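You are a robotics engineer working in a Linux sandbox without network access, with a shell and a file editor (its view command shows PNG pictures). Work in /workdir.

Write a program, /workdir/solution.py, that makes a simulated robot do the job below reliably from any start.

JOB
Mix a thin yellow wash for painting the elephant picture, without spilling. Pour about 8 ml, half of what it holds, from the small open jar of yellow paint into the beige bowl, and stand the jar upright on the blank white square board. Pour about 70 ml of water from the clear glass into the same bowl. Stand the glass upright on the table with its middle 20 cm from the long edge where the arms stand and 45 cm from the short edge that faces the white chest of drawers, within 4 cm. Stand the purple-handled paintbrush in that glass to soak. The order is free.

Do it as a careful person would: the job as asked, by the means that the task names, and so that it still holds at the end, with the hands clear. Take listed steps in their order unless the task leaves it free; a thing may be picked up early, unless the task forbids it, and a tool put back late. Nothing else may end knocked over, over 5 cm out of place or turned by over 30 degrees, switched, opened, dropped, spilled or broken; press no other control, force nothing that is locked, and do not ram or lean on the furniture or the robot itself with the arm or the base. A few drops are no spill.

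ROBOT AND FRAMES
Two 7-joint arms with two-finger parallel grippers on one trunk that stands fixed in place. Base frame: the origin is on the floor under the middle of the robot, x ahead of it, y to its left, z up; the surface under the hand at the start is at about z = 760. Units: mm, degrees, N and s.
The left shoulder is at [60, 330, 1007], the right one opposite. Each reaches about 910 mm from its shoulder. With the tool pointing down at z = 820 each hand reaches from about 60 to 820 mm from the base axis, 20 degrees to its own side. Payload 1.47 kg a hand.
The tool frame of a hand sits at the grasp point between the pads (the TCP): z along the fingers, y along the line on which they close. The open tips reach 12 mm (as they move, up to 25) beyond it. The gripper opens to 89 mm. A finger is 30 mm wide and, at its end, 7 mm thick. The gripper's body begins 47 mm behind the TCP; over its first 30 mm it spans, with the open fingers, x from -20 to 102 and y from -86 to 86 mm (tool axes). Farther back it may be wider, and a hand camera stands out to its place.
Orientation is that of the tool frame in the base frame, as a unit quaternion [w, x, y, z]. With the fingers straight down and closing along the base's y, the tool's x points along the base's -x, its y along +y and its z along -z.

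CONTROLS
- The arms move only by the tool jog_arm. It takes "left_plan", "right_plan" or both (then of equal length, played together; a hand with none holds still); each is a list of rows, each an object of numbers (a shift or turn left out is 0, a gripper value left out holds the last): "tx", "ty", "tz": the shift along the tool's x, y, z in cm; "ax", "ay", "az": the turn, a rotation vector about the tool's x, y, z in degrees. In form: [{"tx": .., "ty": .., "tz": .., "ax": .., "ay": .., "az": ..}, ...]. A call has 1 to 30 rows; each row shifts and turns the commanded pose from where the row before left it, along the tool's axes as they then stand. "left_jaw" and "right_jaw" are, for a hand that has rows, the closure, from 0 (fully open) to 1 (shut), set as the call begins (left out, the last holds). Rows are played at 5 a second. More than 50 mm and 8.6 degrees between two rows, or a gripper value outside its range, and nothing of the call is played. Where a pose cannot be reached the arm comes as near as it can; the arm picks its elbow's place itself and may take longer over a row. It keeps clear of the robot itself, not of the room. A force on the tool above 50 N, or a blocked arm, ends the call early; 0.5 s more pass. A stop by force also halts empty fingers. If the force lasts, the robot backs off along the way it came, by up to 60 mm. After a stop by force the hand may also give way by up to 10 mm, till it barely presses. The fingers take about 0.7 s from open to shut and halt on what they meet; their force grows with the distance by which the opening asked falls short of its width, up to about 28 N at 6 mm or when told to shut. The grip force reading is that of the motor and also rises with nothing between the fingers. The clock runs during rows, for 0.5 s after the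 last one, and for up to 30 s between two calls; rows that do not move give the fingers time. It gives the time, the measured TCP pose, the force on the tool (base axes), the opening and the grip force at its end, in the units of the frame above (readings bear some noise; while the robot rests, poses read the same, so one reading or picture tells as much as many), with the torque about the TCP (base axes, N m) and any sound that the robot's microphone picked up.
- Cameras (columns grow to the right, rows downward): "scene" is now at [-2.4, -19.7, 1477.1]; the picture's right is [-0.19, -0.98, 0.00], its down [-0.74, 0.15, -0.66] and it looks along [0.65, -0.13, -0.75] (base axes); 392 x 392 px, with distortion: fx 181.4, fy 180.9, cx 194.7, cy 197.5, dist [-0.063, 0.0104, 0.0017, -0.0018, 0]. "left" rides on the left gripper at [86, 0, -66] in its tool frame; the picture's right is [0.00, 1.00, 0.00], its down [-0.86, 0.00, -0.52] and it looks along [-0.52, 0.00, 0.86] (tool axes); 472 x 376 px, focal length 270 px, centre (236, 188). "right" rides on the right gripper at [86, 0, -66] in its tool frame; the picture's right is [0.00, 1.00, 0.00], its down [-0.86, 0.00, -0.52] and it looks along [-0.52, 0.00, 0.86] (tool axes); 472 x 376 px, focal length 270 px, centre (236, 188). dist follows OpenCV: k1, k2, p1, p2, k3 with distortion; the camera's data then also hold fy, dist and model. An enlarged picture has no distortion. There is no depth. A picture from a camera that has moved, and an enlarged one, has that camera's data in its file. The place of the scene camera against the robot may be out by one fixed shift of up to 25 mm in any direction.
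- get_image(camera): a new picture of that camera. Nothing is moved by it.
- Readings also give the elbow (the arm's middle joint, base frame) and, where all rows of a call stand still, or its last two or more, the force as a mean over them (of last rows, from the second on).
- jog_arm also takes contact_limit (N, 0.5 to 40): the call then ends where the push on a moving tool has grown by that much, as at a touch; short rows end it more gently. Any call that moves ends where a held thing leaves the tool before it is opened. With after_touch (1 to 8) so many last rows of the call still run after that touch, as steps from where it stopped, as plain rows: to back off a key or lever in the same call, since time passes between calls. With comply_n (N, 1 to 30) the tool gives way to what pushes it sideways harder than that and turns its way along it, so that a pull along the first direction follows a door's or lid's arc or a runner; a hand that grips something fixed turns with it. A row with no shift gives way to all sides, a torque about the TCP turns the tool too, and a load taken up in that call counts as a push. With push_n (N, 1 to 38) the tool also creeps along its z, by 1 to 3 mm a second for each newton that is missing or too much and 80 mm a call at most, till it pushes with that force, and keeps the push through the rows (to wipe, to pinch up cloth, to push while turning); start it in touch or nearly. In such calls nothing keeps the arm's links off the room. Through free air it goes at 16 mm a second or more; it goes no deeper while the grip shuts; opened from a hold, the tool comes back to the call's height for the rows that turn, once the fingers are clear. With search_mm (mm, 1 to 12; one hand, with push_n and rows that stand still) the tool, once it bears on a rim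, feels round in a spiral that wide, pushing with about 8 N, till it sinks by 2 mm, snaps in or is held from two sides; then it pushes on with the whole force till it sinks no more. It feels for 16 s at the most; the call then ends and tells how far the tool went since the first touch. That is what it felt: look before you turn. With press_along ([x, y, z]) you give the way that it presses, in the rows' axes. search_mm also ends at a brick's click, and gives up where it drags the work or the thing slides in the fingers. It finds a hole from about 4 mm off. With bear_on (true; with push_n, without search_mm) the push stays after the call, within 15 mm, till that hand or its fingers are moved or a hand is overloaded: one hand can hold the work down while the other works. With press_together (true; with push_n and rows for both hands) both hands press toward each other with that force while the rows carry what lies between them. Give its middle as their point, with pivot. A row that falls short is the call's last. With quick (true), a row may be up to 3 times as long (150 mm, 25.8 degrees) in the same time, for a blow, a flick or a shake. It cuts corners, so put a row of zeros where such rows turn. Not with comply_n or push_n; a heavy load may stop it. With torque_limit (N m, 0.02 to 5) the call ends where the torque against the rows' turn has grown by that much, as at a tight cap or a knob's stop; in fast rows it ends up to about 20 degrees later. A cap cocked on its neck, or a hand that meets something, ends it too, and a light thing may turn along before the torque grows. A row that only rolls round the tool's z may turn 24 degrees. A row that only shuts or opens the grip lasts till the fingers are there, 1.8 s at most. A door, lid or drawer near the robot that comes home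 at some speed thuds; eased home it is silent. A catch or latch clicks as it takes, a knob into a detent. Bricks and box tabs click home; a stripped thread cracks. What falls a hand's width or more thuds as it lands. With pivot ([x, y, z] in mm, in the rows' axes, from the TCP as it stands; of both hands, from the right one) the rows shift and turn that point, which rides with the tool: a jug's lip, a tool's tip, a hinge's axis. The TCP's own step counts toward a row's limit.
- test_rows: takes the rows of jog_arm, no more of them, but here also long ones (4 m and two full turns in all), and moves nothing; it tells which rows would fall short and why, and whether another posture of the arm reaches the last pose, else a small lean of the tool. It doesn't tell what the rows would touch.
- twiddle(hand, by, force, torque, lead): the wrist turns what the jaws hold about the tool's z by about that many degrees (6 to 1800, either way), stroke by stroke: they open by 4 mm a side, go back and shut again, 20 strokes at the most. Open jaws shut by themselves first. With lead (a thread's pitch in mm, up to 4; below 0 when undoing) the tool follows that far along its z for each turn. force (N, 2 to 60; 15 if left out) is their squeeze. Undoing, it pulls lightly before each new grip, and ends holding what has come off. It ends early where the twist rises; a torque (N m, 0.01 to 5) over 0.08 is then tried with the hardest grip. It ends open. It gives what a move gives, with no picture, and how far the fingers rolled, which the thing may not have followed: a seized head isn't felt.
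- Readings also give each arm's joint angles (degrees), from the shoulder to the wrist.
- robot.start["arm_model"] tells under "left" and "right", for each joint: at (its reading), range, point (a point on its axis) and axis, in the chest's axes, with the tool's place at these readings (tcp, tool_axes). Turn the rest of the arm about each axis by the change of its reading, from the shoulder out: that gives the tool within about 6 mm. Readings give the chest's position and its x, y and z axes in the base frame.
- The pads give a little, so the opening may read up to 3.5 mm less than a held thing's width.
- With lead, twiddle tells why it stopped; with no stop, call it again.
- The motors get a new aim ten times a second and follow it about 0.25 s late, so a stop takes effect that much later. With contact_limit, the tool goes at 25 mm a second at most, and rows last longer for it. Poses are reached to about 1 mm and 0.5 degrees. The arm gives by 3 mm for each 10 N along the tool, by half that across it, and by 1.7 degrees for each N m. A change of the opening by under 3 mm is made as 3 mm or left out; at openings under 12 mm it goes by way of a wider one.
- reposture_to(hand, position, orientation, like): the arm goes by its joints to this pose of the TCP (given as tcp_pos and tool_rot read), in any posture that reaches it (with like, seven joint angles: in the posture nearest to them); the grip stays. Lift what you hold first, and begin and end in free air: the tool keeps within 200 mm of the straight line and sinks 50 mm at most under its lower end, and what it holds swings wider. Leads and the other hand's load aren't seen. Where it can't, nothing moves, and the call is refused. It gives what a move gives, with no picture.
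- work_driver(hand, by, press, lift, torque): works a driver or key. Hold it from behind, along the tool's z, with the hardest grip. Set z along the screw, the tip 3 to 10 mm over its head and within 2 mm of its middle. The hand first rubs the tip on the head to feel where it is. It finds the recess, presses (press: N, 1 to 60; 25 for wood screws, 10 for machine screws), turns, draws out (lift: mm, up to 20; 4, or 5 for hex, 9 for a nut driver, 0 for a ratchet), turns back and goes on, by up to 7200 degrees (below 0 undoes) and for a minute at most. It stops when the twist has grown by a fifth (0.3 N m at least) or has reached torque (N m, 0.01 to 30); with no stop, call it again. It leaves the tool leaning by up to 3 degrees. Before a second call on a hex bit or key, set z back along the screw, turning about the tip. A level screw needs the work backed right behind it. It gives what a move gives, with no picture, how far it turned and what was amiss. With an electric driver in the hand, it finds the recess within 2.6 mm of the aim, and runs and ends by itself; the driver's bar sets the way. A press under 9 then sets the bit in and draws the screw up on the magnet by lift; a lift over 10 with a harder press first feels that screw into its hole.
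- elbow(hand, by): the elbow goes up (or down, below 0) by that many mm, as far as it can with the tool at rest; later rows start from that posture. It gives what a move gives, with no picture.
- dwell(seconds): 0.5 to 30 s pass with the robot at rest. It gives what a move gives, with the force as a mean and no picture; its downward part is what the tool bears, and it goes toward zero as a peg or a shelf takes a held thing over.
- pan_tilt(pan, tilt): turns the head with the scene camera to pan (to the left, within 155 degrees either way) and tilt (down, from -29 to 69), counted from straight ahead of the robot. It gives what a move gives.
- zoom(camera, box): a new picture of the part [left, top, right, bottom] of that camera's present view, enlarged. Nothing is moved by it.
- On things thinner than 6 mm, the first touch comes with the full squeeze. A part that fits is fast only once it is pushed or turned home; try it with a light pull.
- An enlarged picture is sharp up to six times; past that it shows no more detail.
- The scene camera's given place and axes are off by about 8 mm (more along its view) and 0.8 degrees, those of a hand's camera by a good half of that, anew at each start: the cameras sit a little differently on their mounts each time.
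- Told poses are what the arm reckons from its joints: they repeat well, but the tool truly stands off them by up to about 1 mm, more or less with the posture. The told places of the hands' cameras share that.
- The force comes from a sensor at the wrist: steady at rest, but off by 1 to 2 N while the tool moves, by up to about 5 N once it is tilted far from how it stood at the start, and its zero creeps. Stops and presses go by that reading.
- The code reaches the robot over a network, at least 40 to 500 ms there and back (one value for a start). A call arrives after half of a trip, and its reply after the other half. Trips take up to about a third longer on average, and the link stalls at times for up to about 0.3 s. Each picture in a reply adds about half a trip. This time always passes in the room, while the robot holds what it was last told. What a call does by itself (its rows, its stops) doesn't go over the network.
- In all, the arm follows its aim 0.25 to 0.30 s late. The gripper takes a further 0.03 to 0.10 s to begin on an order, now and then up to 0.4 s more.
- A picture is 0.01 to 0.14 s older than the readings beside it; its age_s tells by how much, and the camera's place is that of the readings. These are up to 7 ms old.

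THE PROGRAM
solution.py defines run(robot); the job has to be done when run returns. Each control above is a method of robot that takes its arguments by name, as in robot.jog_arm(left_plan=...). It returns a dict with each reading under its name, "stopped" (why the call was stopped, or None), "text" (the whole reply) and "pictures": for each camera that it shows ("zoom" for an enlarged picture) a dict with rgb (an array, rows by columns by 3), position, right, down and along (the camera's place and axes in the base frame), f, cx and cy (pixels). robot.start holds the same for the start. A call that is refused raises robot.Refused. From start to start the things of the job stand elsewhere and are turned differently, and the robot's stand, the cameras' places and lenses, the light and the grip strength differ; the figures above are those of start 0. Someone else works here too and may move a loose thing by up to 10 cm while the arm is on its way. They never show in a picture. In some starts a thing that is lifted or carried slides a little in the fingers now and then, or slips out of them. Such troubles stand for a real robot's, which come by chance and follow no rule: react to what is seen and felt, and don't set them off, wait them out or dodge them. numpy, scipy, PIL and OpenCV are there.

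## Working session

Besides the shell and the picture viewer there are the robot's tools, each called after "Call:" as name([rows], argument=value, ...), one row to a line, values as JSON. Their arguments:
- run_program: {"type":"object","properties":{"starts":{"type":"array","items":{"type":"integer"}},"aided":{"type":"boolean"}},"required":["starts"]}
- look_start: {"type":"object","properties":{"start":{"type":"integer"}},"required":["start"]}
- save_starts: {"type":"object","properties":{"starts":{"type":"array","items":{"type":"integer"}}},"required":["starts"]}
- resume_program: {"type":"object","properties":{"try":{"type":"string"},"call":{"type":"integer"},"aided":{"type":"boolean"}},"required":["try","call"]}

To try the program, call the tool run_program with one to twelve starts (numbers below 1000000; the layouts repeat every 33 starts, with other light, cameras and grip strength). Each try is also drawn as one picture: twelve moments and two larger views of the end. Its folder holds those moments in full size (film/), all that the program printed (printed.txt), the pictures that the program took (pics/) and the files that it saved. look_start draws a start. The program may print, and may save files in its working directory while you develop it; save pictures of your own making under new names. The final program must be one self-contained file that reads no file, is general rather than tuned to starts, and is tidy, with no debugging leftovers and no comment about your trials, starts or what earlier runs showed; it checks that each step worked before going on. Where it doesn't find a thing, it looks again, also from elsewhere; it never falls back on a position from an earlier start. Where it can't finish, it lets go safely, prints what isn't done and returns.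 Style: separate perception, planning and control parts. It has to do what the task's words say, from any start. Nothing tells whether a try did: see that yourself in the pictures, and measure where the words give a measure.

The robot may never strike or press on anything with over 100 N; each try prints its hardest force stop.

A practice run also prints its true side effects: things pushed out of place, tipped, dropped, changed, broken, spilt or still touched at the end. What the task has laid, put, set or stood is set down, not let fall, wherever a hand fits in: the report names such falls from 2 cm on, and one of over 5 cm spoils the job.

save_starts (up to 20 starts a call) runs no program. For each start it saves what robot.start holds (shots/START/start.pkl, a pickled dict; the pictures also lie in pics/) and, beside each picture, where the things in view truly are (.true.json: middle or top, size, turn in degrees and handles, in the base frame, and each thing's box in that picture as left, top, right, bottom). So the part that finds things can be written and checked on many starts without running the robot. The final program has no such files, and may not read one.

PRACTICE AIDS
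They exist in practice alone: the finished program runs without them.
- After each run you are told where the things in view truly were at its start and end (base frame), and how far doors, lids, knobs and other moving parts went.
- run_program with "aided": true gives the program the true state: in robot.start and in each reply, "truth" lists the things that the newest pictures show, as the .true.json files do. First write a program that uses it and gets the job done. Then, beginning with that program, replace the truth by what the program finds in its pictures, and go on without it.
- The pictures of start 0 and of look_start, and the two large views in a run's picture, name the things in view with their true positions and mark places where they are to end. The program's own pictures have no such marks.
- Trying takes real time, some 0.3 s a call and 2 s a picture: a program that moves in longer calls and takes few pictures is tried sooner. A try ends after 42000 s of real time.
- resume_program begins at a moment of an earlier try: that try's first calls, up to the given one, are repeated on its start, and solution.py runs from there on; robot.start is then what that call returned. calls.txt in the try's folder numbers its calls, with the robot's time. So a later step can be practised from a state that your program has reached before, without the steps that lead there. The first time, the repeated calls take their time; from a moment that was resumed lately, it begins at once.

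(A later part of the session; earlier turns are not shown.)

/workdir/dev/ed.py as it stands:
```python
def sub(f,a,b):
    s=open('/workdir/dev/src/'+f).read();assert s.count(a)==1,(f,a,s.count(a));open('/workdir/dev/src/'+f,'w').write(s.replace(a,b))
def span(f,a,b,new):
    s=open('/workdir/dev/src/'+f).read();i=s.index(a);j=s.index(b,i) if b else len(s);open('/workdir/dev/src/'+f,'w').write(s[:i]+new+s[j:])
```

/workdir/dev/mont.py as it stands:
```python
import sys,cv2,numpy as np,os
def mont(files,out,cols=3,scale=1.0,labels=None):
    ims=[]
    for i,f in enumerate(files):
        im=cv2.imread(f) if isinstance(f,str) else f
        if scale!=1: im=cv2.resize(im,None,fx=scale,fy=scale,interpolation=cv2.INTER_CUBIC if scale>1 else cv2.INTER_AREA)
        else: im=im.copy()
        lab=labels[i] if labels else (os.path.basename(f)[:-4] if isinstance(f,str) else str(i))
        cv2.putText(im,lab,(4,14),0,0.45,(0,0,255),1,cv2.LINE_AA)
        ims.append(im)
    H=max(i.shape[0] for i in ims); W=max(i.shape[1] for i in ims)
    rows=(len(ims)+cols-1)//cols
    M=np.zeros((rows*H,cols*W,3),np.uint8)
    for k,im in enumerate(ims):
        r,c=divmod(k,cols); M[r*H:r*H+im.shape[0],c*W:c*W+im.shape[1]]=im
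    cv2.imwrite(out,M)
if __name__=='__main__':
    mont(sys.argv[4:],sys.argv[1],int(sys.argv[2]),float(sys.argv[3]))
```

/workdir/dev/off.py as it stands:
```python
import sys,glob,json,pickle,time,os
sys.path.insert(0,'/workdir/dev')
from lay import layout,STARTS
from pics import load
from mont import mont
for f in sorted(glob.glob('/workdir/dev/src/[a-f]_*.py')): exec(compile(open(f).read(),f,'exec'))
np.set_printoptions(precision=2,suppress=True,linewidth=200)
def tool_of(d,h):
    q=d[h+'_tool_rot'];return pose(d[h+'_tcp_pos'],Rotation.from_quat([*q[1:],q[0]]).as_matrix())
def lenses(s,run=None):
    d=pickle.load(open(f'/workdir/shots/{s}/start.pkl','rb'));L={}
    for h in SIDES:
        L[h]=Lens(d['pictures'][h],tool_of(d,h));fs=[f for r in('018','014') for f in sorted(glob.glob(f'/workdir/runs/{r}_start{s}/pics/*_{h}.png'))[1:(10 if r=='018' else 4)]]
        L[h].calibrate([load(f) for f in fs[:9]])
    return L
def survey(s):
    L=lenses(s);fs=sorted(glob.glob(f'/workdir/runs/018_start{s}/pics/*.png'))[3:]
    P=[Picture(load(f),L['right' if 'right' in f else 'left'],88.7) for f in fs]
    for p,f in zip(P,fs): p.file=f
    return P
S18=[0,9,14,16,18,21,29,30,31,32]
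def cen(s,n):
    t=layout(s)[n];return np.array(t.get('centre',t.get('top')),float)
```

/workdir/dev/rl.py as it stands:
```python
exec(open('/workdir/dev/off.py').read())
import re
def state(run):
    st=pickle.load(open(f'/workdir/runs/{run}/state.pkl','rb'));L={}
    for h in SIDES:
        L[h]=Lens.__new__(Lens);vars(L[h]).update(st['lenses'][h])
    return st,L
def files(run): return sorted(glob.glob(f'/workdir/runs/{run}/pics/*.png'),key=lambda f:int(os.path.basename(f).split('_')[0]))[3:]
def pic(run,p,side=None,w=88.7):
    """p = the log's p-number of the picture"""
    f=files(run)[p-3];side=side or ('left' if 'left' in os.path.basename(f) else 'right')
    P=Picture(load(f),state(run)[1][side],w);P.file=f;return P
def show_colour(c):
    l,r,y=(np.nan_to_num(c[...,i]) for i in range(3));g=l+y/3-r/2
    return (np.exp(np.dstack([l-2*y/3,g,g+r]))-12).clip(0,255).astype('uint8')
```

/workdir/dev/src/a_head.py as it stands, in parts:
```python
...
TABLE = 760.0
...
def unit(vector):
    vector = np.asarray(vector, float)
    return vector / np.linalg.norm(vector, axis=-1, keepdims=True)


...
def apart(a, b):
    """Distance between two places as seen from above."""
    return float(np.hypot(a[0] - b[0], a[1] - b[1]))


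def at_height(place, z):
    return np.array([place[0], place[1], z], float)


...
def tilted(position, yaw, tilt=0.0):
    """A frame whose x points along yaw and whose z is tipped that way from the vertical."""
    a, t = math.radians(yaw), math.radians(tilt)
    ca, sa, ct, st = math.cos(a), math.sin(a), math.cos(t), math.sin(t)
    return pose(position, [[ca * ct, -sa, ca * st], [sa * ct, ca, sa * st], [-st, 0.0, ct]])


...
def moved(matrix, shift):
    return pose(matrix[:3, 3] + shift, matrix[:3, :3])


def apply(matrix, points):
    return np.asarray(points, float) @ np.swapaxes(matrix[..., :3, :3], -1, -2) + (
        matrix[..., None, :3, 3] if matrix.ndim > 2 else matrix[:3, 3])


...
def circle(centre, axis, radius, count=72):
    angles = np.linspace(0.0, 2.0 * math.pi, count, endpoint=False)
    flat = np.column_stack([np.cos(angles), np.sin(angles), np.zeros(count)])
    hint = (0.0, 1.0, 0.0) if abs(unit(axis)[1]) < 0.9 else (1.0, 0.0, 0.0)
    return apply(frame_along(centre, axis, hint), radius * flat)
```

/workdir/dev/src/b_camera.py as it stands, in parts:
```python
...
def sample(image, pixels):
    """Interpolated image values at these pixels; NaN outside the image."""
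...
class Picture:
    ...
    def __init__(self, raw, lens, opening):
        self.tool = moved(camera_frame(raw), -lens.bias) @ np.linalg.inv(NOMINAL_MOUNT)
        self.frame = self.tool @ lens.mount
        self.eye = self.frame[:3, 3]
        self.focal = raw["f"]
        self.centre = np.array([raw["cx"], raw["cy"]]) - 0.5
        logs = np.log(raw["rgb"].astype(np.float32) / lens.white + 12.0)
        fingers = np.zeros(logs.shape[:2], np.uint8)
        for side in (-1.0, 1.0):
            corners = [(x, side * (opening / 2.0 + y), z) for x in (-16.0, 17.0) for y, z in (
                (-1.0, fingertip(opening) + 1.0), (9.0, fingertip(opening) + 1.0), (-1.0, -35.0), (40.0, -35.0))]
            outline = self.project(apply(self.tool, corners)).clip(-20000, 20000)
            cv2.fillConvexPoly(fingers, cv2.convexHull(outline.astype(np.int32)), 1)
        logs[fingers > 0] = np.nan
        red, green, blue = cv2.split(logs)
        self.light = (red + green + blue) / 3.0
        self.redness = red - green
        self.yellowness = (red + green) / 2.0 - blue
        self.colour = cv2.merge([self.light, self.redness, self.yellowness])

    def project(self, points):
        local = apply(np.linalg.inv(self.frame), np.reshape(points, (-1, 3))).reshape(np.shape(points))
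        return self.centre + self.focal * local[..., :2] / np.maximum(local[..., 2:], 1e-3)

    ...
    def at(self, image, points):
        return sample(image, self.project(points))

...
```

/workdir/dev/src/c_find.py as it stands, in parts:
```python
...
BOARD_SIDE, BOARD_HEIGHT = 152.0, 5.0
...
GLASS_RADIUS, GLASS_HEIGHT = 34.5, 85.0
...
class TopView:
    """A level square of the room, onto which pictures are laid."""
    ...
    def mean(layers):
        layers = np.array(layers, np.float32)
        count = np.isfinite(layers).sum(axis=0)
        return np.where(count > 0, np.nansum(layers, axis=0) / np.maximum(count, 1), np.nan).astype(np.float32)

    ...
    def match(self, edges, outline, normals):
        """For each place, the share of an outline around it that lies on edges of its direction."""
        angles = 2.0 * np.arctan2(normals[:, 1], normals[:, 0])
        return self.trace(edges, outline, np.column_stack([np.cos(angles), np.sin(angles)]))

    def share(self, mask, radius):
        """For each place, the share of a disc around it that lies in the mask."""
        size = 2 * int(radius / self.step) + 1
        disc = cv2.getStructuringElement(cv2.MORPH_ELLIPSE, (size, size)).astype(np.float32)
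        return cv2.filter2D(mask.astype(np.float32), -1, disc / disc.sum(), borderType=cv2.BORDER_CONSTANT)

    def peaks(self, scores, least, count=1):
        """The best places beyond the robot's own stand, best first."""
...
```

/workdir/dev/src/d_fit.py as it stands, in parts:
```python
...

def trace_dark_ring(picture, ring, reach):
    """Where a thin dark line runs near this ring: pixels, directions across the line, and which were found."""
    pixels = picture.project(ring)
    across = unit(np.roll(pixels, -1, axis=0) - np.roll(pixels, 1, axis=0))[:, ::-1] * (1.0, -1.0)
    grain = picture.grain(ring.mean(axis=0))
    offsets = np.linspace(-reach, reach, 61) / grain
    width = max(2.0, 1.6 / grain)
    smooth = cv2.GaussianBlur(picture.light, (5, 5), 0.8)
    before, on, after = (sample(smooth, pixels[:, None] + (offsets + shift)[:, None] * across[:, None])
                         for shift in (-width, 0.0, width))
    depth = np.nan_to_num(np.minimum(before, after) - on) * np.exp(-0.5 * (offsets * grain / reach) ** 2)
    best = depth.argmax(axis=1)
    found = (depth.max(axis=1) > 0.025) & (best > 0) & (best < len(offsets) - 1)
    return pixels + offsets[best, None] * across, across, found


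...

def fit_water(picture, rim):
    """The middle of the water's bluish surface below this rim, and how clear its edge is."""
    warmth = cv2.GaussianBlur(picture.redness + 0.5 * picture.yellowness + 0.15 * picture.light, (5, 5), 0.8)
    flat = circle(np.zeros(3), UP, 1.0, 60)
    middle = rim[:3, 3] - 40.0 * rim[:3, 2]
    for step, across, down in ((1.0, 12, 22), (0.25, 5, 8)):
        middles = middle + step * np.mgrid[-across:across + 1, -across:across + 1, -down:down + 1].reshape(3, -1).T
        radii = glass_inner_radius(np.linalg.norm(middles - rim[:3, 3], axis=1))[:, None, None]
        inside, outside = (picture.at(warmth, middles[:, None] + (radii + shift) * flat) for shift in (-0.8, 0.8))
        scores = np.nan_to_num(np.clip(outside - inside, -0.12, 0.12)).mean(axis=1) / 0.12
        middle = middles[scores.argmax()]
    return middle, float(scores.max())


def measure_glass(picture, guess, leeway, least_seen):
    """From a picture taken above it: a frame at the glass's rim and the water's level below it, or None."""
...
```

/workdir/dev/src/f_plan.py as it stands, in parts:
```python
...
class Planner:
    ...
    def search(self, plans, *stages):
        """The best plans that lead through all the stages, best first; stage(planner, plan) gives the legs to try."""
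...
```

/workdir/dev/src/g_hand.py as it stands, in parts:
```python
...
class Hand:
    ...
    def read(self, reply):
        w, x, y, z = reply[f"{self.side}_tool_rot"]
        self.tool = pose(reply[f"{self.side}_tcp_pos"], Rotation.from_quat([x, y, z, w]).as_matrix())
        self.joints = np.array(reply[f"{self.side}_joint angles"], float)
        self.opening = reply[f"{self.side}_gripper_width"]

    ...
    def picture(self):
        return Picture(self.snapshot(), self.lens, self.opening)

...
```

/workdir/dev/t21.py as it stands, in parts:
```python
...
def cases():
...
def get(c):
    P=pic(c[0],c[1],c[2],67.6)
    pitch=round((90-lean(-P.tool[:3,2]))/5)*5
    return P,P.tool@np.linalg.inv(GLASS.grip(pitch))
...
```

View /workdir/pics/m.png

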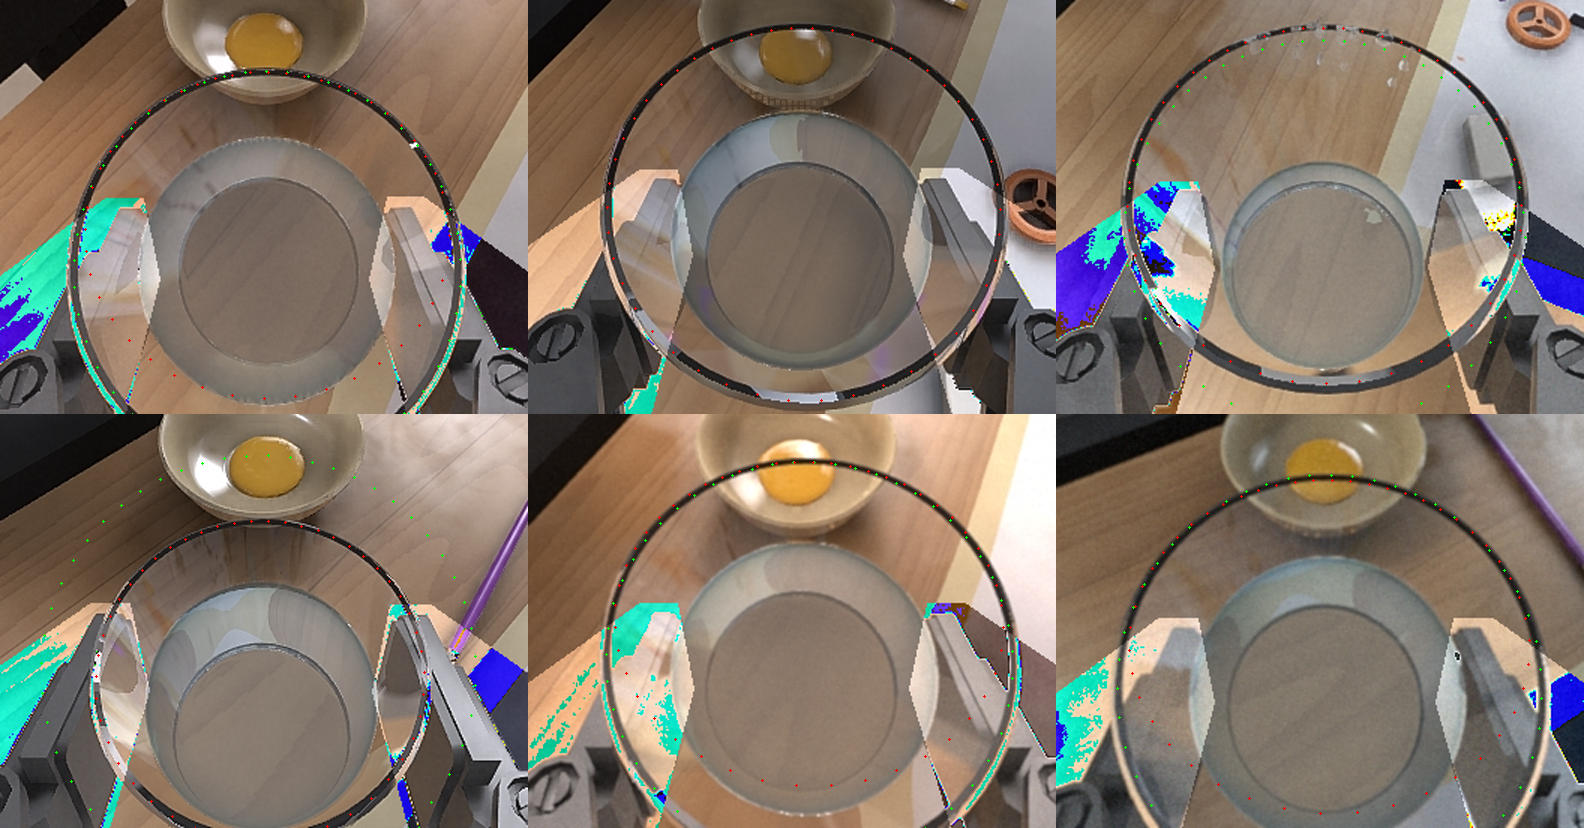

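```bash
cd /workdir && python3 - <<'EOF'
exec(open('dev/ed.py').read())
sub('b_camera.py','''        logs[fingers > 0] = np.nan
''','''        self.light_with_fingers = logs.mean(axis=2)
        logs[fingers > 0] = np.nan
''')
EOF
cat > dev/t23.py <<'EOF'
__name__='x'
exec(open('/workdir/dev/t21.py').read())
def find_held_rim(picture, expected):
    light = cv2.GaussianBlur(picture.light_with_fingers, (0, 0), 1.0)
    best = np.array([0.0, 0.0, -13.0, 0.0])
    for step, (along, across, down, turns) in ((1.0, (20, 0, 21, 8)), (0.25, (8, 4, 8, 8))):
        shifts = best[:3] + step * np.mgrid[-along:along + 1, -across:across + 1, -down:down + 1].reshape(3, -1).T
        trials = []
        for tilt in best[3] + 3.0 * step * np.arange(-turns, turns + 1):
            ring = circle(np.zeros(3), tilted(np.zeros(3), 0.0, tilt)[:3, 2], 1.0, 60)
            inner, on, outer = (picture.at(light, apply(expected, shifts[:, None] + (GLASS_RADIUS + offset) * ring))
                                for offset in (-1.6, 0.0, 1.6))
            ridge = np.maximum(np.minimum(inner, outer) - on, on - np.maximum(inner, outer))
            scores = np.nan_to_num(np.tanh(np.maximum(ridge,0) / 0.25) - 0.3).mean(axis=1)
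            trials.append((scores.max(), *shifts[scores.argmax()], tilt))
        score, *best = max(trials)
    return score,best
for c in cases():
    P,E=get(c);t=time.time();s,b=find_held_rim(P,E);t=time.time()-t
    g=E@tilted(b[:3],0,b[3]);w,cl=fit_water(P,g);l=np.linalg.inv(g)@np.r_[w,1]
    print(c[0],c[1],'tilt',c[4],round(s,2),np.round(b,1),'water',l[:3].round(1),round(cl,2),'err',(apply(g,(0,0,-42.5))-c[3]).round(0),round(t,1))
EOF
python3 dev/t23.py
```

```text
021_start100 44 tilt 0 0.51 [-2.2 -0.2 -0.5 -6. ] water [ -0.5  -0.3 -32.1] 0.7 err [-0.  3. -1.] 0.9
021_start100 47 tilt 0 0.52 [0.5 0.  0.  0.8] water [  1.1  -0.5 -55. ] 0.94 err [ 1.  1. -1.] 0.7
021_start100 48 tilt 0 0.51 [-3.  -0.2 -0.2 -6.8] water [ -2.6  -0.3 -55. ] 0.93 err [ 1.  3. -1.] 0.7
021_start42 154 tilt 1 0.6 [ 3.8 -0.2 -0.5  0.8] water [  0.2   0.4 -32.7] 0.7 err [ 0.  0. -1.] 0.7
021_start42 157 tilt 1 0.56 [ 4.  -0.2 -0.2  2.2] water [  1.6   0.5 -56.5] 0.96 err [ 1. -0. -0.] 0.8
021_start42 158 tilt 1 0.56 [ 3.8 -0.2 -0.8  0.8] water [  0.4   1.  -54.7] 0.94 err [ 0. -0. -1.] 0.7
021_start51 44 tilt 1 0.51 [ -5.    0.2  -1.2 -20.2] water [ -5.7  -0.5 -31.5] 0.72 err [-6.  8.  1.] 0.7
021_start51 47 tilt 1 0.48 [ -5.5   0.2  -1.2 -22.5] water [-14.3  -0.8 -51.2] 0.94 err [-6.  9.  2.] 0.8
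021_start51 48 tilt 2 0.48 [ -4.8   0.2  -1.2 -19.5] water [-12.2  -1.2 -51.1] 0.92 err [-3. 10.  1.] 0.7
021_start64 44 tilt 0 0.48 [-1.8 -0.5 -0.5 -3. ] water [ -0.3  -0.4 -31.7] 0.57 err [-0.  2. -1.] 0.6
021_start64 47 tilt 0 0.45 [0.8 0.  0.  3.8] water [  2.8   0.1 -54.3] 0.92 err [ 1. -0. -1.] 0.7
021_start64 48 tilt 0 0.48 [-3.2  0.   0.2 -4.5] water [ -1.   -0.4 -55.5] 0.9 err [1. 1. 0.] 0.7
024_start100 44 tilt 0 0.56 [ 0.2  0.  -0.8  0. ] water [ -0.4  -0.3 -32.3] 0.68 err [ 0.  1. -1.] 0.7
024_start100 47 tilt 0 0.52 [ 0.   0.  -1.  -0.8] water [ -0.7  -0.5 -54.7] 0.91 err [-0.  1. -1.] 0.7
024_start100 48 tilt 0 0.52 [ 0.2 -0.2 -1.   0. ] water [  0.    0.2 -54.3] 0.93 err [ 2.  2. -1.] 0.7
024_start36 44 tilt 0 0.65 [ 0.   0.  -0.8 -2.2] water [ -0.7   0.3 -31.5] 0.69 err [-1.  2. -2.] 0.7
024_start36 47 tilt 0 0.61 [ 0.   0.  -0.8 -3. ] water [ -2.1  -0.4 -53.9] 0.91 err [-1.  3. -2.] 0.7
024_start36 48 tilt 0 0.57 [ 0.2  0.  -0.2 -0.8] water [ -0.5  -0.2 -55.2] 0.93 err [ 1.  1. -1.] 0.8
024_start38 44 tilt 0 0.55 [0.8 0.2 1.  0.8] water [  0.1  -0.1 -31.7] 0.68 err [-1.  1. -1.] 0.9
024_start38 47 tilt 1 0.51 [1.  0.2 1.5 2.2] water [  1.9  -0.5 -54.2] 0.89 err [-0. -0.  0.] 0.7
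024_start38 48 tilt 1 0.51 [ 0.   0.2  0.5 -1.5] water [ -0.8  -0.6 -53.2] 0.87 err [-1.  2. -1.] 0.9
024_start42 53 tilt 0 0.55 [ 2.   0.  -0.8 -0.8] water [ -0.8   0.9 -30.7] 0.7 err [-0.  0. -1.] 0.8
024_start42 56 tilt 0 0.54 [ 1.8  0.  -1.  -1.5] water [ -1.1  -0.2 -55.5] 0.95 err [ 0.  0. -2.] 0.8
024_start42 57 tilt 0 0.54 [ 2.5 -0.2 -0.2  1.5] water [  0.8   0.7 -55.7] 0.93 err [ 1. -1. -1.] 0.7
024_start47 47 tilt 1 0.59 [ 2.5 -0.5  1.   2.2] water [  0.9   0.6 -32.7] 0.68 err [ 1. -0. -1.] 0.7
024_start47 50 tilt 3 0.57 [ 4.  -0.2 -0.5  1.5] water [ -0.4   0.9 -59. ] 1.0 err [ 1.  0. -2.] 0.8
024_start47 51 tilt 4 0.52 [ 4.5 -0.2  0.2  1.5] water [ -1.    0.3 -57.8] 0.96 err [ 0.  1. -2.] 0.7
024_start49 146 tilt 10 0.42 [  2.8   0.  -23.   10.5] water [  0.9   0.1 -32.2] 0.81 err [ 1. -0. -0.] 0.7
024_start49 149 tilt 15 0.31 [  4.   -0.2 -20.   15. ] water [ -3.8   0.  -65.8] 0.41 err [-0.  0.  0.] 0.9
024_start49 150 tilt 13 0.48 [  6.2  -0.2 -15.5  12. ] water [ -4.7  -0.  -65.5] 0.43 err [ 1.  1. -1.] 0.8
024_start54 44 tilt 0 0.62 [ 1.8  0.  -1.   0.8] water [  0.2   0.2 -31. ] 0.68 err [ 0.  1. -1.] 0.7
024_start54 47 tilt 1 0.57 [ 1.5  0.  -1.  -0.8] water [ -0.9  -0.  -54.5] 0.89 err [-1.  2. -1.] 0.7
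024_start54 48 tilt 1 0.55 [ 0.2  0.  -1.8 -4.5] water [ -2.9  -0.4 -52.6] 0.92 err [ 1.  3. -1.] 0.8
024_start62 44 tilt 0 0.5 [-3.8  0.2 -0.2 -9. ] water [ -0.7  -0.3 -32.8] 0.69 err [-1.  2. -0.] 0.8
024_start62 47 tilt 0 0.54 [ 0.   0.  -0.2 -1.5] water [ -0.2  -0.3 -53.2] 0.91 err [ 0.  2. -1.] 0.8
024_start62 48 tilt 1 0.52 [ 0.2 -0.2 -0.2 -0.8] water [  0.1   0.1 -53.3] 0.89 err [ 0.  1. -1.] 0.9
024_start63 44 tilt 0 0.59 [ 0.5  0.   0.  -0.8] water [ -0.8   0.8 -30.7] 0.68 err [ 0.  1. -2.] 0.9
024_start63 47 tilt 0 0.53 [ 0.5  0.   0.  -0.8] water [ -0.4   0.2 -53.5] 0.89 err [ 0.  1. -2.] 0.7
024_start63 48 tilt 1 0.56 [ 0.5  0.  -0.2 -0.8] water [ -0.6   0.3 -53.5] 0.92 err [ 0.  1. -2.] 0.7
024_start65 315 tilt 0 0.48 [-2.2  0.   0.  -3.8] water [ -0.   -0.2 -33.2] 0.56 err [-1.  1.  1.] 0.8
024_start65 318 tilt 1 0.46 [-1.2  0.   0.5 -0.8] water [  0.3  -0.  -55.5] 0.95 err [-0.  0.  1.] 0.7
024_start65 319 tilt 0 0.45 [ -7.2  -0.2  -2.  -24.8] water [-15.8   0.2 -52.8] 0.94 err [ 5. 11.  2.] 0.7
```

```bash
cd /workdir && python3 - <<'EOF'
exec(open('dev/ed.py').read())
span('d_fit.py','def trace_dark_ring','def fit_water','''def ridge(before, on, after):
    """How much darker or lighter a line is than both of its sides."""
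    return np.nan_to_num(np.maximum(np.minimum(before, after) - on, on - np.maximum(before, after)))


def trace_ring(picture, ring, reach):
    """Where a thin line runs near this ring: pixels, directions across the line, and which were found."""
    pixels = picture.project(ring)
    across = unit(np.roll(pixels, -1, axis=0) - np.roll(pixels, 1, axis=0))[:, ::-1] * (1.0, -1.0)
    grain = picture.grain(ring.mean(axis=0))
    offsets = np.linspace(-reach, reach, 61) / grain
    width = max(2.0, 1.6 / grain)
    smooth = cv2.GaussianBlur(picture.light_with_fingers, (5, 5), 0.8)
    depth = ridge(*(sample(smooth, pixels[:, None] + (offsets + shift)[:, None] * across[:, None])
                    for shift in (-width, 0.0, width))) * np.exp(-0.5 * (offsets * grain / reach) ** 2)
    best = depth.argmax(axis=1)
    found = (depth.max(axis=1) > 0.025) & (best > 0) & (best < len(offsets) - 1)
    return pixels + offsets[best, None] * across, across, found


def fit_rim(picture, guess, leeway):
    """Shifts a frame at the middle of the glass's rim onto the picture; also gives the share of the rim seen."""
    ring = circle(guess[:3, 3], guess[:3, 2], GLASS_RADIUS, 120)
    grain = picture.grain(guess[:3, 3])

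    def distances(shift, pixels, across, found):
        return np.sum((picture.project(ring + shift) - pixels) * across, axis=1)[found] * grain

    shift = np.zeros(3)
    for reach in (6.0, 4.0, 2.0, 1.5):
        trace = trace_ring(picture, ring + shift, reach)
        shift = least_squares(lambda trial: np.r_[distances(trial, *trace) * 4.0 / reach, trial / leeway],
                              shift, loss="cauchy").x
    return moved(guess, shift), float(np.sum(np.abs(distances(shift, *trace)) < 0.6) / len(ring))


def find_held_rim(picture, expected):
    """A rough frame for the glass's rim, wherever it has slid and turned to between the fingers."""
    light = cv2.GaussianBlur(picture.light_with_fingers, (0, 0), 1.0)
    shifts = np.mgrid[-20:21, 0:1, -34:9].reshape(3, -1).T
    trials = []
    for tilt in np.arange(-24.0, 25.0, 3.0):
        ring = circle(np.zeros(3), tilted(np.zeros(3), 0.0, tilt)[:3, 2], 1.0, 90)
        lines = ridge(*(picture.at(light, apply(expected, shifts[:, None] + (GLASS_RADIUS + shift) * ring))
                        for shift in (-1.6, 0.0, 1.6)))
        scores = np.tanh(np.maximum(lines, 0.0) / 0.25).mean(axis=1) - abs(tilt) / 300.0
        trials.append((scores.max(), tilt, *shifts[scores.argmax()]))
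    _, tilt, *shift = max(trials)
    return expected @ tilted(shift, 0.0, tilt)


''')
EOF
cat > dev/t23.py <<'EOF'
__name__='x'
exec(open('/workdir/dev/t21.py').read().split('def find_held_rim')[0])
def d(E,g):
    ch=np.linalg.inv(E)@g;return np.r_[ch[:3,3],math.degrees(math.atan2(ch[0,2],ch[2,2]))].round(1)
for c in cases():
    P,E=get(c);g=find_held_rim(P,E);r=measure_glass(P,g,(4,4,6),0.0);rim,seen=fit_rim(P,g if r is None else r[0],(4,4,6))
    print(c[0],c[1],'tilt',c[4],d(E,g),round(seen,2),None if r is None else (d(E,r[0]),round(r[1],1)))
EOF
python3 dev/t23.py
```

```text
021_start100 44 tilt 0 [0. 0. 0. 0.] 0.73 (array([-0.2,  0.1, -0. , -1.8]), 32.5)
021_start100 47 tilt 0 [ 1. -0.  1.  3.] 0.72 (array([-0.1, -0. ,  0.2, -0.9]), 55.5)
021_start100 48 tilt 0 [-1.  0.  1. -0.] 0.71 (array([-0.2, -0.2,  0.3, -0.6]), 54.5)
021_start42 154 tilt 1 [4. 0. 0. 3.] 0.82 (array([ 3.4, -0.1, -0.3, -0.2]), 33.0)
021_start42 157 tilt 1 [4. 0. 0. 3.] 0.83 (array([ 3.4, -0.2, -0.4,  0.2]), 56.8)
021_start42 158 tilt 1 [ 4.  0. -0.  3.] 0.85 (array([ 3.4, -0.4, -0.4,  0.2]), 54.8)
021_start51 44 tilt 1 [2. 0. 0. 6.] 0.72 (array([ 0.3,  0.4,  0. , -0.4]), 32.7)
021_start51 47 tilt 1 [2. 0. 0. 6.] 0.68 (array([-0.4,  0.5,  0.3, -1.4]), 54.3)
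021_start51 48 tilt 2 [2. 0. 0. 6.] 0.71 (array([ 0.3,  0.5, -0.5, -0.5]), 52.8)
021_start64 44 tilt 0 [-1.  0. -1. -3.] 0.7 (array([-1.6, -0.5, -0.4, -2.3]), 32.0)
021_start64 47 tilt 0 [-1. -0. -0.  0.] 0.68 (array([-1.1, -0.2, -0.2, -1. ]), 54.5)
021_start64 48 tilt 0 [-2.  0.  1. -0.] 0.67 (array([-1.4, -0.1, -0.1, -0.9]), 54.3)
024_start100 44 tilt 0 [ 1. -0.  0.  3.] 0.77 (array([-0.2,  0.2, -0.3, -0.1]), 32.5)
024_start100 47 tilt 0 [-0.  0. -1.  0.] 0.74 (array([-0.6,  0.1, -0.5, -0.6]), 55.0)
024_start100 48 tilt 0 [ 0.  0. -1.  0.] 0.76 (array([-0.5, -0.2, -0.7, -1.1]), 54.5)
024_start36 44 tilt 0 [ 0. -0. -1. -3.] 0.9 (array([-0.3, -0.2, -0.2, -1.5]), 32.0)
024_start36 47 tilt 0 [ 0.  0. -1. -3.] 0.89 (array([-0.2,  0.1, -0.1, -0.9]), 54.2)
024_start36 48 tilt 0 [-0.  0. -1. -3.] 0.79 (array([-0.5, -0.2,  0. , -1.2]), 55.2)
024_start38 44 tilt 0 [-0. -0.  0. -3.] 0.74 (array([-0.6,  0. ,  0.8, -1.6]), 31.5)
024_start38 47 tilt 1 [-0. -0.  0. -3.] 0.72 (array([-1. ,  0.2,  1.4, -1.6]), 54.0)
024_start38 48 tilt 1 [ 0. -0.  0. -3.] 0.75 (array([-1. ,  0.3,  1.3, -1.8]), 54.0)
024_start42 53 tilt 0 [ 2.  0. -1.  0.] 0.77 (array([ 1.7, -0.4, -0.2,  0.1]), 31.5)
024_start42 56 tilt 0 [ 2.  0. -1.  0.] 0.76 (array([ 1.5, -0. , -0.1, -0.6]), 56.0)
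024_start42 57 tilt 0 [ 2. -0. -1.  0.] 0.8 (array([ 1.8, -0.3, -0.2, -0.1]), 56.3)
024_start47 47 tilt 1 [ 2. -0.  1. -0.] 0.89 (array([ 1.6, -0.5,  0.5, -0.3]), 32.5)
024_start47 50 tilt 3 [4. 0. 0. 3.] 0.87 (array([ 3.5, -0.3,  0.2,  1.3]), 59.0)
024_start47 51 tilt 4 [ 4.  0.  0. -0.] 0.94 (array([ 4.6, -0.1,  0.7,  2.5]), 58.0)
024_start49 146 tilt 10 [  2.   0. -23.   9.] 0.73 (array([  1.8,  -0.4, -23.1,   7.3]), 31.9)
024_start49 149 tilt 15 [  4.   0. -20.  15.] 0.74 None
024_start49 150 tilt 13 [  6.   0. -15.  12.] 0.86 None
024_start54 44 tilt 0 [ 1.  0. -2. -3.] 0.89 (array([ 0.7, -0. , -1. , -1.7]), 31.2)
024_start54 47 tilt 1 [ 0.  0. -2. -6.] 0.88 (array([ 0.6,  0.3, -0.8, -0.8]), 53.7)
024_start54 48 tilt 1 [ 1.  0. -1. -0.] 0.93 (array([ 1. , -0.1, -0.6, -0.3]), 52.7)
024_start62 44 tilt 0 [-0. -0.  0.  0.] 0.78 (array([-0. , -0.6,  0.4,  0.1]), 31.5)
024_start62 47 tilt 0 [ 1. -0.  1.  3.] 0.77 (array([-0.2, -0.1,  0.2, -1.5]), 53.8)
024_start62 48 tilt 1 [ 0.  0. -0.  0.] 0.77 (array([-1.1,  0. ,  0.6, -2.2]), 54.0)
024_start63 44 tilt 0 [1. 0. 1. 3.] 0.82 (array([ 0.6, -0.5,  0.5,  0.4]), 31.0)
024_start63 47 tilt 0 [ 1. -0.  1.  3.] 0.8 (array([ 0.2,  0. ,  0.4, -0.7]), 54.5)
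024_start63 48 tilt 1 [ 1.  0. -0.  0.] 0.8 (array([ 0.1, -0.1,  0.3, -0.5]), 54.0)
024_start65 315 tilt 0 [2. 0. 0. 6.] 0.66 (array([ 0.8, -0. , -0.1,  1.3]), 33.2)
024_start65 318 tilt 1 [ 0. -0.  1.  3.] 0.72 (array([-0.7, -0.1,  0.1, -0.7]), 55.8)
024_start65 319 tilt 0 [ 1. -0.  0.  3.] 0.68 (array([-0.8, -0.2,  0.1, -1.3]), 56.0)
```

```bash
cd /workdir && grep -n "board" runs/024_start65/log.txt | cut -c1-200 | head -20; cat dev/t15.py; grep -n -i "slip\|left the tool" runs/02[1-4]_*/log.txt | cut -c1-220
```

```text
26:[ 197.4 c100 p39] measure (right, board, [358.  230.5 765. ], 125.00) -> [358.5 231.  765. ]z[0.0, 0.0, 1.0]  | true [360.0, 228.0, 762.0] tilt 0
27:[ 197.4 c100 p39] look_ahead (right, board) -> True  | true [360.0, 228.0, 762.0] tilt 0
33:[ 229.9 c113 p41] measure (left, board, [358.5 231.  765. ], 120.00) -> None  | true [360.0, 228.0, 762.0] tilt 0
37:[ 337.8 c183 p73] measure (left, board, [358.  230.5 765. ], 120.00) -> None  | true [360.0, 228.0, 762.0] tilt 0
41:[ 434.1 c247 p102] measure (left, board, [360.5 228.  765. ], 120.00) -> None  | true [360.0, 228.0, 762.0] tilt 0
42:[ 434.1 c247 p102] locate (board) RAISED Trouble('the board was not found')
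43:[ 434.1 c247 p102] paint_is_done () RAISED Trouble('the board was not found')
51:[ 534.9 c316 p132] measure (left, board, [358.  230.5 765. ], 120.00) -> None  | true [360.0, 228.0, 762.0] tilt 0
55:[ 641.2 c386 p164] measure (left, board, [358.  230.5 765. ], 120.00) -> None  | true [360.0, 228.0, 762.0] tilt 0
59:[ 738.5 c452 p193] measure (left, board, [358.  230.5 765. ], 120.00) -> None  | true [360.0, 228.0, 762.0] tilt 0
60:[ 738.5 c452 p193] locate (board) RAISED Trouble('the board was not found')
61:[ 738.5 c452 p193] paint_is_done () RAISED Trouble('the board was not found')
69:[ 839.6 c519 p223] measure (left, board, [358.  230.5 765. ], 120.00) -> None  | true [360.0, 228.0, 762.0] tilt 0
73:[ 940.2 c587 p255] measure (left, board, [358.  230.5 765. ], 120.00) -> None  | true [360.0, 228.0, 762.0] tilt 0
77:[1033.0 c651 p284] measure (left, board, [360.5 228.  765. ], 120.00) -> None  | true [360.0, 228.0, 762.0] tilt 0
78:[1033.0 c651 p284] locate (board) RAISED Trouble('the board was not found')
79:[1033.0 c651 p284] paint_is_done () RAISED Trouble('the board was not found')
135:[1291.1 c787 p327] measure (left, board, [358.  230.5 765. ], 120.00) -> None  | true [360.0, 228.0, 762.0] tilt 0
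139:[1400.5 c857 p359] measure (left, board, [358.  230.5 765. ], 120.00) -> None  | true [360.0, 228.0, 762.0] tilt 0
143:[1493.6 c920 p388] measure (left, board, [360.5 230.5 765. ], 120.00) -> None  | true [360.0, 228.0, 762.0] tilt 0
exec(open('/workdir/dev/rl.py').read())
BOARD_LEAST=0.2
old=TopView.peaks
def peaks(self,scores,least,count=1):
    global last
    P=old(self,scores,least,3);last=[(p[:2].round().tolist(),round(float(scores[(self.points==p).all(-1)][0]),2)) for p in P];return P
TopView.peaks=peaks
for run in ('019_start0','021_start64','021_start51','021_start100'):
    s=int(run.split('start')[1])%33;print(run,cen(s,'blank board'));prev=None
    for l in open(f'runs/{run}/log.txt'):
        m=re.search(r'p(\d+)\] measure \((\w+), board, \[(.*?)\], ([\d.]+)',l)
        if m:
            find_board([pic(run,int(m[1]),m[2],31 if m[4]=='125.00' else 88.7)],np.array(m[3].split(),float),float(m[4]));print('  ',m[1],m[4],last)
    for a in (3,217) if s==1 else (3,):
        t=time.time();find_board([pic(run,p) for p in range(a,a+27,3)],(620,0),600);print('  survey',last,round(time.time()-t,1))
for s in S18:
    find_board(survey(s)[1:19:3],(620,0),600);print(s,cen(s,'blank board'),last)
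runs/024_start42/log.txt:32:[ 197.2 c106 p36]   STOP jog_arm  10 (right hand): the held thing left the tool; the commanded pose is now the measured one
runs/024_start42/log.txt:33:[ 197.2 c106 p36] bring_to_bowl (right, jar) RAISED Slipped('the jar slipped out of the fingers')
runs/024_start42/log.txt:34:[ 197.2 c106 p36] pour_paint (right) RAISED Slipped('the jar slipped out of the fingers')
runs/024_start42/log.txt:35:[ 210.8 c111 p36] make_safe (Slipped) -> None 
runs/024_start47/log.txt:13:[ 137.5 c81 p33]   STOP jog_arm ow 9 (left hand): the held thing left the tool; the commanded pose is now the measured one
runs/024_start47/log.txt:14:[ 137.5 c81 p33] pick_up (jar, True) RAISED Slipped('the jar slipped out of the fingers')
runs/024_start47/log.txt:15:[ 151.7 c86 p33] make_safe (Slipped) -> None 
```

```bash
cd /workdir && cat > dev/t20.py <<'EOF'
import sys
exec(open('/workdir/dev/rl.py').read())
# usage: t20.py cols scale run:p,p,p run:p ...
sel=[]
for a in sys.argv[3:]:
    run,ps=a.split(':');fs=files(run);sel+=[fs[int(p)-3] for p in ps.split(',')]
import subprocess
subprocess.run(['python3','dev/mont.py','pics/m.png',sys.argv[1],sys.argv[2]]+sel)
EOF
cp dev/t20.py dev/pp.py; python3 dev/pp.py 3 0.8 024_start65:39,41,73; sed -n 100,112p runs/024_start42/moves.txt | cut -c1-170;  sed -n 76,86p runs/024_start47/moves.txt | cut -c1-170
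```

```text
155 312.0 jog_arm right [413.2, 155.3, 825.3] [  34.   31.    6.  114.   90.   48. -138.] 30.8 [0.4, 0.6, -0.6] 
156 316.9 jog_arm right [413.2, 155.1, 791.7] [  34.   36.    7.  112.   92.   48. -142.] 30.8 [0.5, 0.6, -0.2] 
157 319.2 jog_arm right [412.9, 155.2, 791.7] [  34.   36.    7.  113.   92.   48. -142.] 50.0 [0.3, 0.8, -0.4] 
158 322.8 jog_arm right [412.8, 155.7, 871.7] [  34.   25.    7.  115.   86.   49. -132.] 50.0 [0.4, 0.7, -0.4] 
159 325.2 jog_arm right [412.3, 155.1, 1000.0] [  34.   11.    7.  114.   75.   52. -113.] 50.0 [0.4, 0.8, -0.7] 
160 327.6 jog_arm right [412.3, 155.1, 999.9] [  34.   11.    7.  114.   75.   52. -113.] 88.8 [0.4, 0.8, -0.8] 
161 331.4 reposture_to right [289.8, -729.1, 1152.6] [-58. -10.  -2. 100.  -0.  80.   0.] 88.8 [0.2, 0.7, 0.4] 
162 334.6 reposture_to left [435.5, 215.5, 1058.8] [  35.  -10.  -34.  114.   26.   89. -117.] 88.8 [0.6, 0.2, 0.7] 
164 335.6 reposture_to left [438.7, 210.8, 1020.4] [  35.   -7.  -34.  118.   28.   84. -121.] 88.8 [0.2, 0.3, 0.4] 
165 337.1 jog_arm left [439.2, 211.7, 1021.4] [  35.   -7.  -34.  118.   28.   84. -121.] 88.8 [0.3, -0.4, 0.4] 
167 341.1 reposture_to left [290.1, 728.9, 1153.0] [-57. -10.  -3. 100.  -0.  80.   0.] 88.8 [0.9, 0.3, 0.4] 
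168 342.5 jog_arm left [290.7, 729.2, 1151.5] [-57. -10.  -3. 100.  -0.  80.   0.] 88.8 [0.7, 0.0, 0.5] 
169 344.7 reposture_to right [707.3, -246.1, 1100.8] [ 5.  9.  2. 98. -1. 38.  1.] 88.8 [0.3, 0.8, 0.4] 
122 250.4 jog_arm left [470.7, 436.3, 858.7] [ -58.   35.   27.  104.   27.   89. -142.] 30.8 [0.4, 0.9, -1.1] 
123 251.9 jog_arm left [470.6, 436.4, 856.6] [ -58.   36.   27.  104.   27.   88. -142.] 30.8 [0.4, 0.7, -1.1] 
125 256.5 jog_arm left [449.2, 318.5, 856.7] [ -55.   24.   33.  123.   37.   77. -143.] 30.8 [0.4, 1.0, -1.1] 
126 258.8 jog_arm left [449.1, 318.3, 825.2] [ -53.   28.   32.  123.   36.   73. -145.] 30.8 [0.4, 0.7, -1.0] 
127 263.1 jog_arm left [449.2, 318.3, 798.2] [ -52.   32.   31.  123.   35.   69. -146.] 30.8 [0.5, 0.9, -0.7] 
128 265.4 jog_arm left [449.2, 318.1, 798.4] [ -52.   32.   30.  123.   35.   70. -146.] 50.1 [0.5, 0.8, -1.0] 
129 269.1 jog_arm left [449.5, 318.7, 878.1] [ -55.   21.   33.  123.   38.   80. -142.] 50.1 [0.2, 0.8, -0.9] 
130 271.7 jog_arm left [449.3, 318.8, 1000.2] [ -58.    7.   33.  117.   43.   97. -135.] 50.1 [0.5, 0.9, -1.1] 
131 274.2 jog_arm left [449.3, 318.8, 1000.1] [ -58.    7.   33.  117.   43.   97. -135.] 88.8 [0.4, 1.0, -1.0] 
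132 280.0 reposture_to left [445.0, 252.4, 1059.3] [ -8.  -9.  36. 114. -26.  89. 117.] 88.8 [0.4, 0.0, 0.6] 
134 281.3 reposture_to left [443.3, 250.5, 1020.7] [ -8.  -9.  36. 119. -27.  84. 120.] 88.8 [0.2, 0.2, 0.6] 
```

View /workdir/pics/m.png

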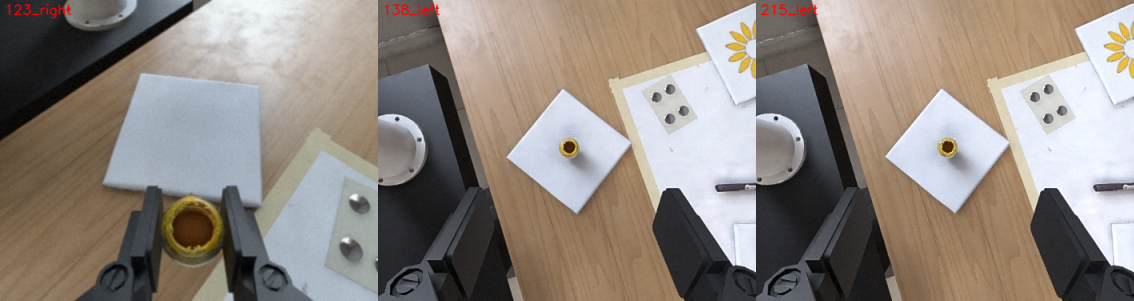

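```bash
cd /workdir && cat > dev/t24.py <<'EOF'
exec(open('/workdir/dev/rl.py').read())
def scores(pictures, centre, reach):
    view = TopView(at_height(centre, TABLE + BOARD_HEIGHT), reach + BOARD_SIDE, 2.5)
    colours = view.colours(pictures)
    marks = [np.maximum(np.abs(colour[..., 1]) / 0.09, np.abs(colour[..., 2]) / 0.16) for colour in colours]
    marks2 = [np.maximum(colour[..., 1] / 0.09, np.maximum(colour[..., 2] / 0.16, -colour[...,2]/0.3)) for colour in colours]
    plain = view.share(np.fmin.reduce(marks) > 1.0, 0.42 * BOARD_SIDE)
    plain2 = view.share(np.fmin.reduce(marks2) > 1.0, 0.42 * BOARD_SIDE)
    edges, scores = view.edges(colours), []
    seen = np.isfinite(view.mean(colours)[..., :1]).astype(np.float32)
    side = np.column_stack([np.full(60, 0.5), np.linspace(-0.5, 0.5, 60), np.zeros(60)]) * BOARD_SIDE
    for yaw in np.arange(0.0, 90.0, 2.5):
        turns = [tilted(np.zeros(3), yaw + quarter) for quarter in (0, 90, 180, 270)]
        sides = np.sort([view.match(edges, apply(turn, side), np.tile(turn[:3, 0], (len(side), 1)))/np.maximum(view.trace(seen,apply(turn, side),np.ones((60,1))),0.5) for turn in turns], axis=0)
        scores.append(np.average(sides, axis=0, weights=(2.0, 6.0, 1.0, 1.0)))
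    S=np.max(scores,axis=0)
    return view,S,plain,plain2
def rep(tag,pics,c,reach,true):
    v,S,p,p2=scores(pics,c,reach);o=[]
    for q in v.peaks(S,0.3,4):
        m=(v.points==q).all(-1)
        if apart(q,true)<10 or p2[m][0]<0.4: o.append(('T' if apart(q,true)<10 else 'f%d'%apart(q,true))+' %.2f/%.2f/%.2f'%(S[m][0],p[m][0],p2[m][0]))
    print(tag,' | '.join(o))
for d in sorted(glob.glob('/workdir/runs/02[1-9]*_start*/state.pkl')):
    run=d.split('/')[-2];s=int(run.split('start')[1])%33;true=cen(s,'blank board');n=0
    if run.startswith('022') or run.startswith('023'): continue
    for l in open(f'runs/{run}/log.txt'):
        m=re.search(r'p(\d+)\] measure \((\w+), board, \[(.*?)\], ([\d.]+)',l)
        if m and n<(7 if s==16 else 2):
            n+=1;rep(f'{run} {m[1]} {m[4]}',[pic(run,int(m[1]),m[2],31 if m[4]=='125.00' else 88.7)],np.array(m[3].split(),float),float(m[4]),true)
    rep(run+' survey',[pic(run,p) for p in range(3,30,3)],(620,0),600,true)
EOF
python3 dev/t24.py
```

```text
021_start100 39 125.00 T 0.81/0.00/0.00 | f52 0.32/0.14/0.14
021_start100 41 120.00 T 0.94/0.07/0.07
021_start100 survey T 0.90/0.00/0.00 | f423 0.68/0.29/0.29 | f398 0.50/0.37/0.37
021_start42 survey T 0.83/0.00/0.00 | f390 0.70/0.34/0.34 | f256 0.52/0.38/0.38
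021_start51 39 125.00 T 0.79/0.00/0.00 | f51 0.34/0.13/0.13
021_start51 41 120.00 T 0.93/0.07/0.07 | f53 0.30/0.35/0.35
021_start51 survey T 0.92/0.00/0.00 | f353 0.72/0.35/0.35 | f403 0.57/0.37/0.37
021_start64 39 125.00 T 0.83/-0.00/-0.00 | f52 0.33/0.13/0.13
021_start64 41 120.00 T 0.94/0.07/0.07 | f57 0.31/0.36/0.36
021_start64 survey T 0.92/0.00/0.00 | f385 0.66/0.29/0.29
024_start100 39 125.00 T 0.68/0.00/0.00
024_start100 41 120.00 T 0.94/0.07/0.07
024_start100 survey T 0.91/0.00/0.00 | f423 0.69/0.29/0.29 | f398 0.52/0.37/0.37
024_start36 39 125.00 T 0.81/0.00/0.00
024_start36 41 120.00 T 0.93/0.07/0.07
024_start36 survey T 0.92/0.00/0.00 | f410 0.73/0.35/0.35 | f486 0.59/0.38/0.38
024_start38 39 125.00 T 0.74/0.00/0.00 | f52 0.32/0.14/0.14
024_start38 41 120.00 T 0.88/0.07/0.07
024_start38 survey T 0.87/0.00/0.00 | f334 0.71/0.37/0.37 | f389 0.51/0.37/0.37
024_start42 34 125.00 T 0.70/0.00/0.00
024_start42 48 125.00 T 0.66/0.00/0.00
024_start42 survey T 0.84/0.00/0.00 | f388 0.72/0.34/0.34 | f256 0.55/0.38/0.38
024_start47 42 125.00 T 0.73/-0.00/-0.00
024_start47 44 120.00 T 0.88/0.07/0.07
024_start47 survey T 0.83/0.00/0.00 | f353 0.63/0.29/0.29
024_start49 39 125.00 T 0.57/0.00/0.00
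024_start49 40 125.00 T 0.47/0.10/0.10 | f171 0.34/0.00/0.00
024_start49 70 120.00 T 0.84/0.00/0.00 | f44 0.32/0.20/0.20 | f165 0.30/0.00/0.00
024_start49 73 125.00 T 0.65/0.00/0.00
024_start49 74 125.00 T 0.55/0.09/0.09
024_start49 104 120.00 T 0.85/0.00/0.00 | f46 0.32/0.23/0.23 | f165 0.30/0.00/0.00
024_start49 107 125.00 T 0.65/0.00/0.00
024_start49 survey T 0.78/0.00/0.00 | f334 0.70/0.31/0.31 | f318 0.57/0.36/0.36
024_start54 39 125.00 T 0.67/0.00/0.00 | f58 0.31/0.22/0.22
024_start54 41 120.00 T 0.85/0.07/0.07 | f33 0.47/0.19/0.19 | f246 0.37/0.35/0.35
024_start54 survey T 0.83/0.00/0.00 | f411 0.62/0.24/0.24 | f244 0.47/0.38/0.38
024_start62 39 125.00 T 0.85/0.00/0.00 | f61 0.35/0.19/0.19 | f42 0.33/0.19/0.19
024_start62 41 120.00 T 0.93/0.07/0.07 | f46 0.47/0.29/0.29 | f57 0.41/0.37/0.37
024_start62 survey T 0.91/0.00/0.00 | f398 0.69/0.30/0.30 | f416 0.56/0.31/0.31
024_start63 39 125.00 T 0.83/0.00/0.00 | f55 0.32/0.15/0.15
024_start63 41 120.00 T 0.94/0.07/0.07
024_start63 survey T 0.94/-0.00/-0.00 | f415 0.69/0.37/0.37 | f473 0.52/0.36/0.36
024_start65 39 125.00 T 0.83/0.00/0.00 | f51 0.33/0.14/0.14
024_start65 41 120.00 T 0.93/0.83/0.07
024_start65 survey T 0.90/0.00/0.00 | f369 0.70/0.27/0.26 | f401 0.51/0.33/0.33
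```

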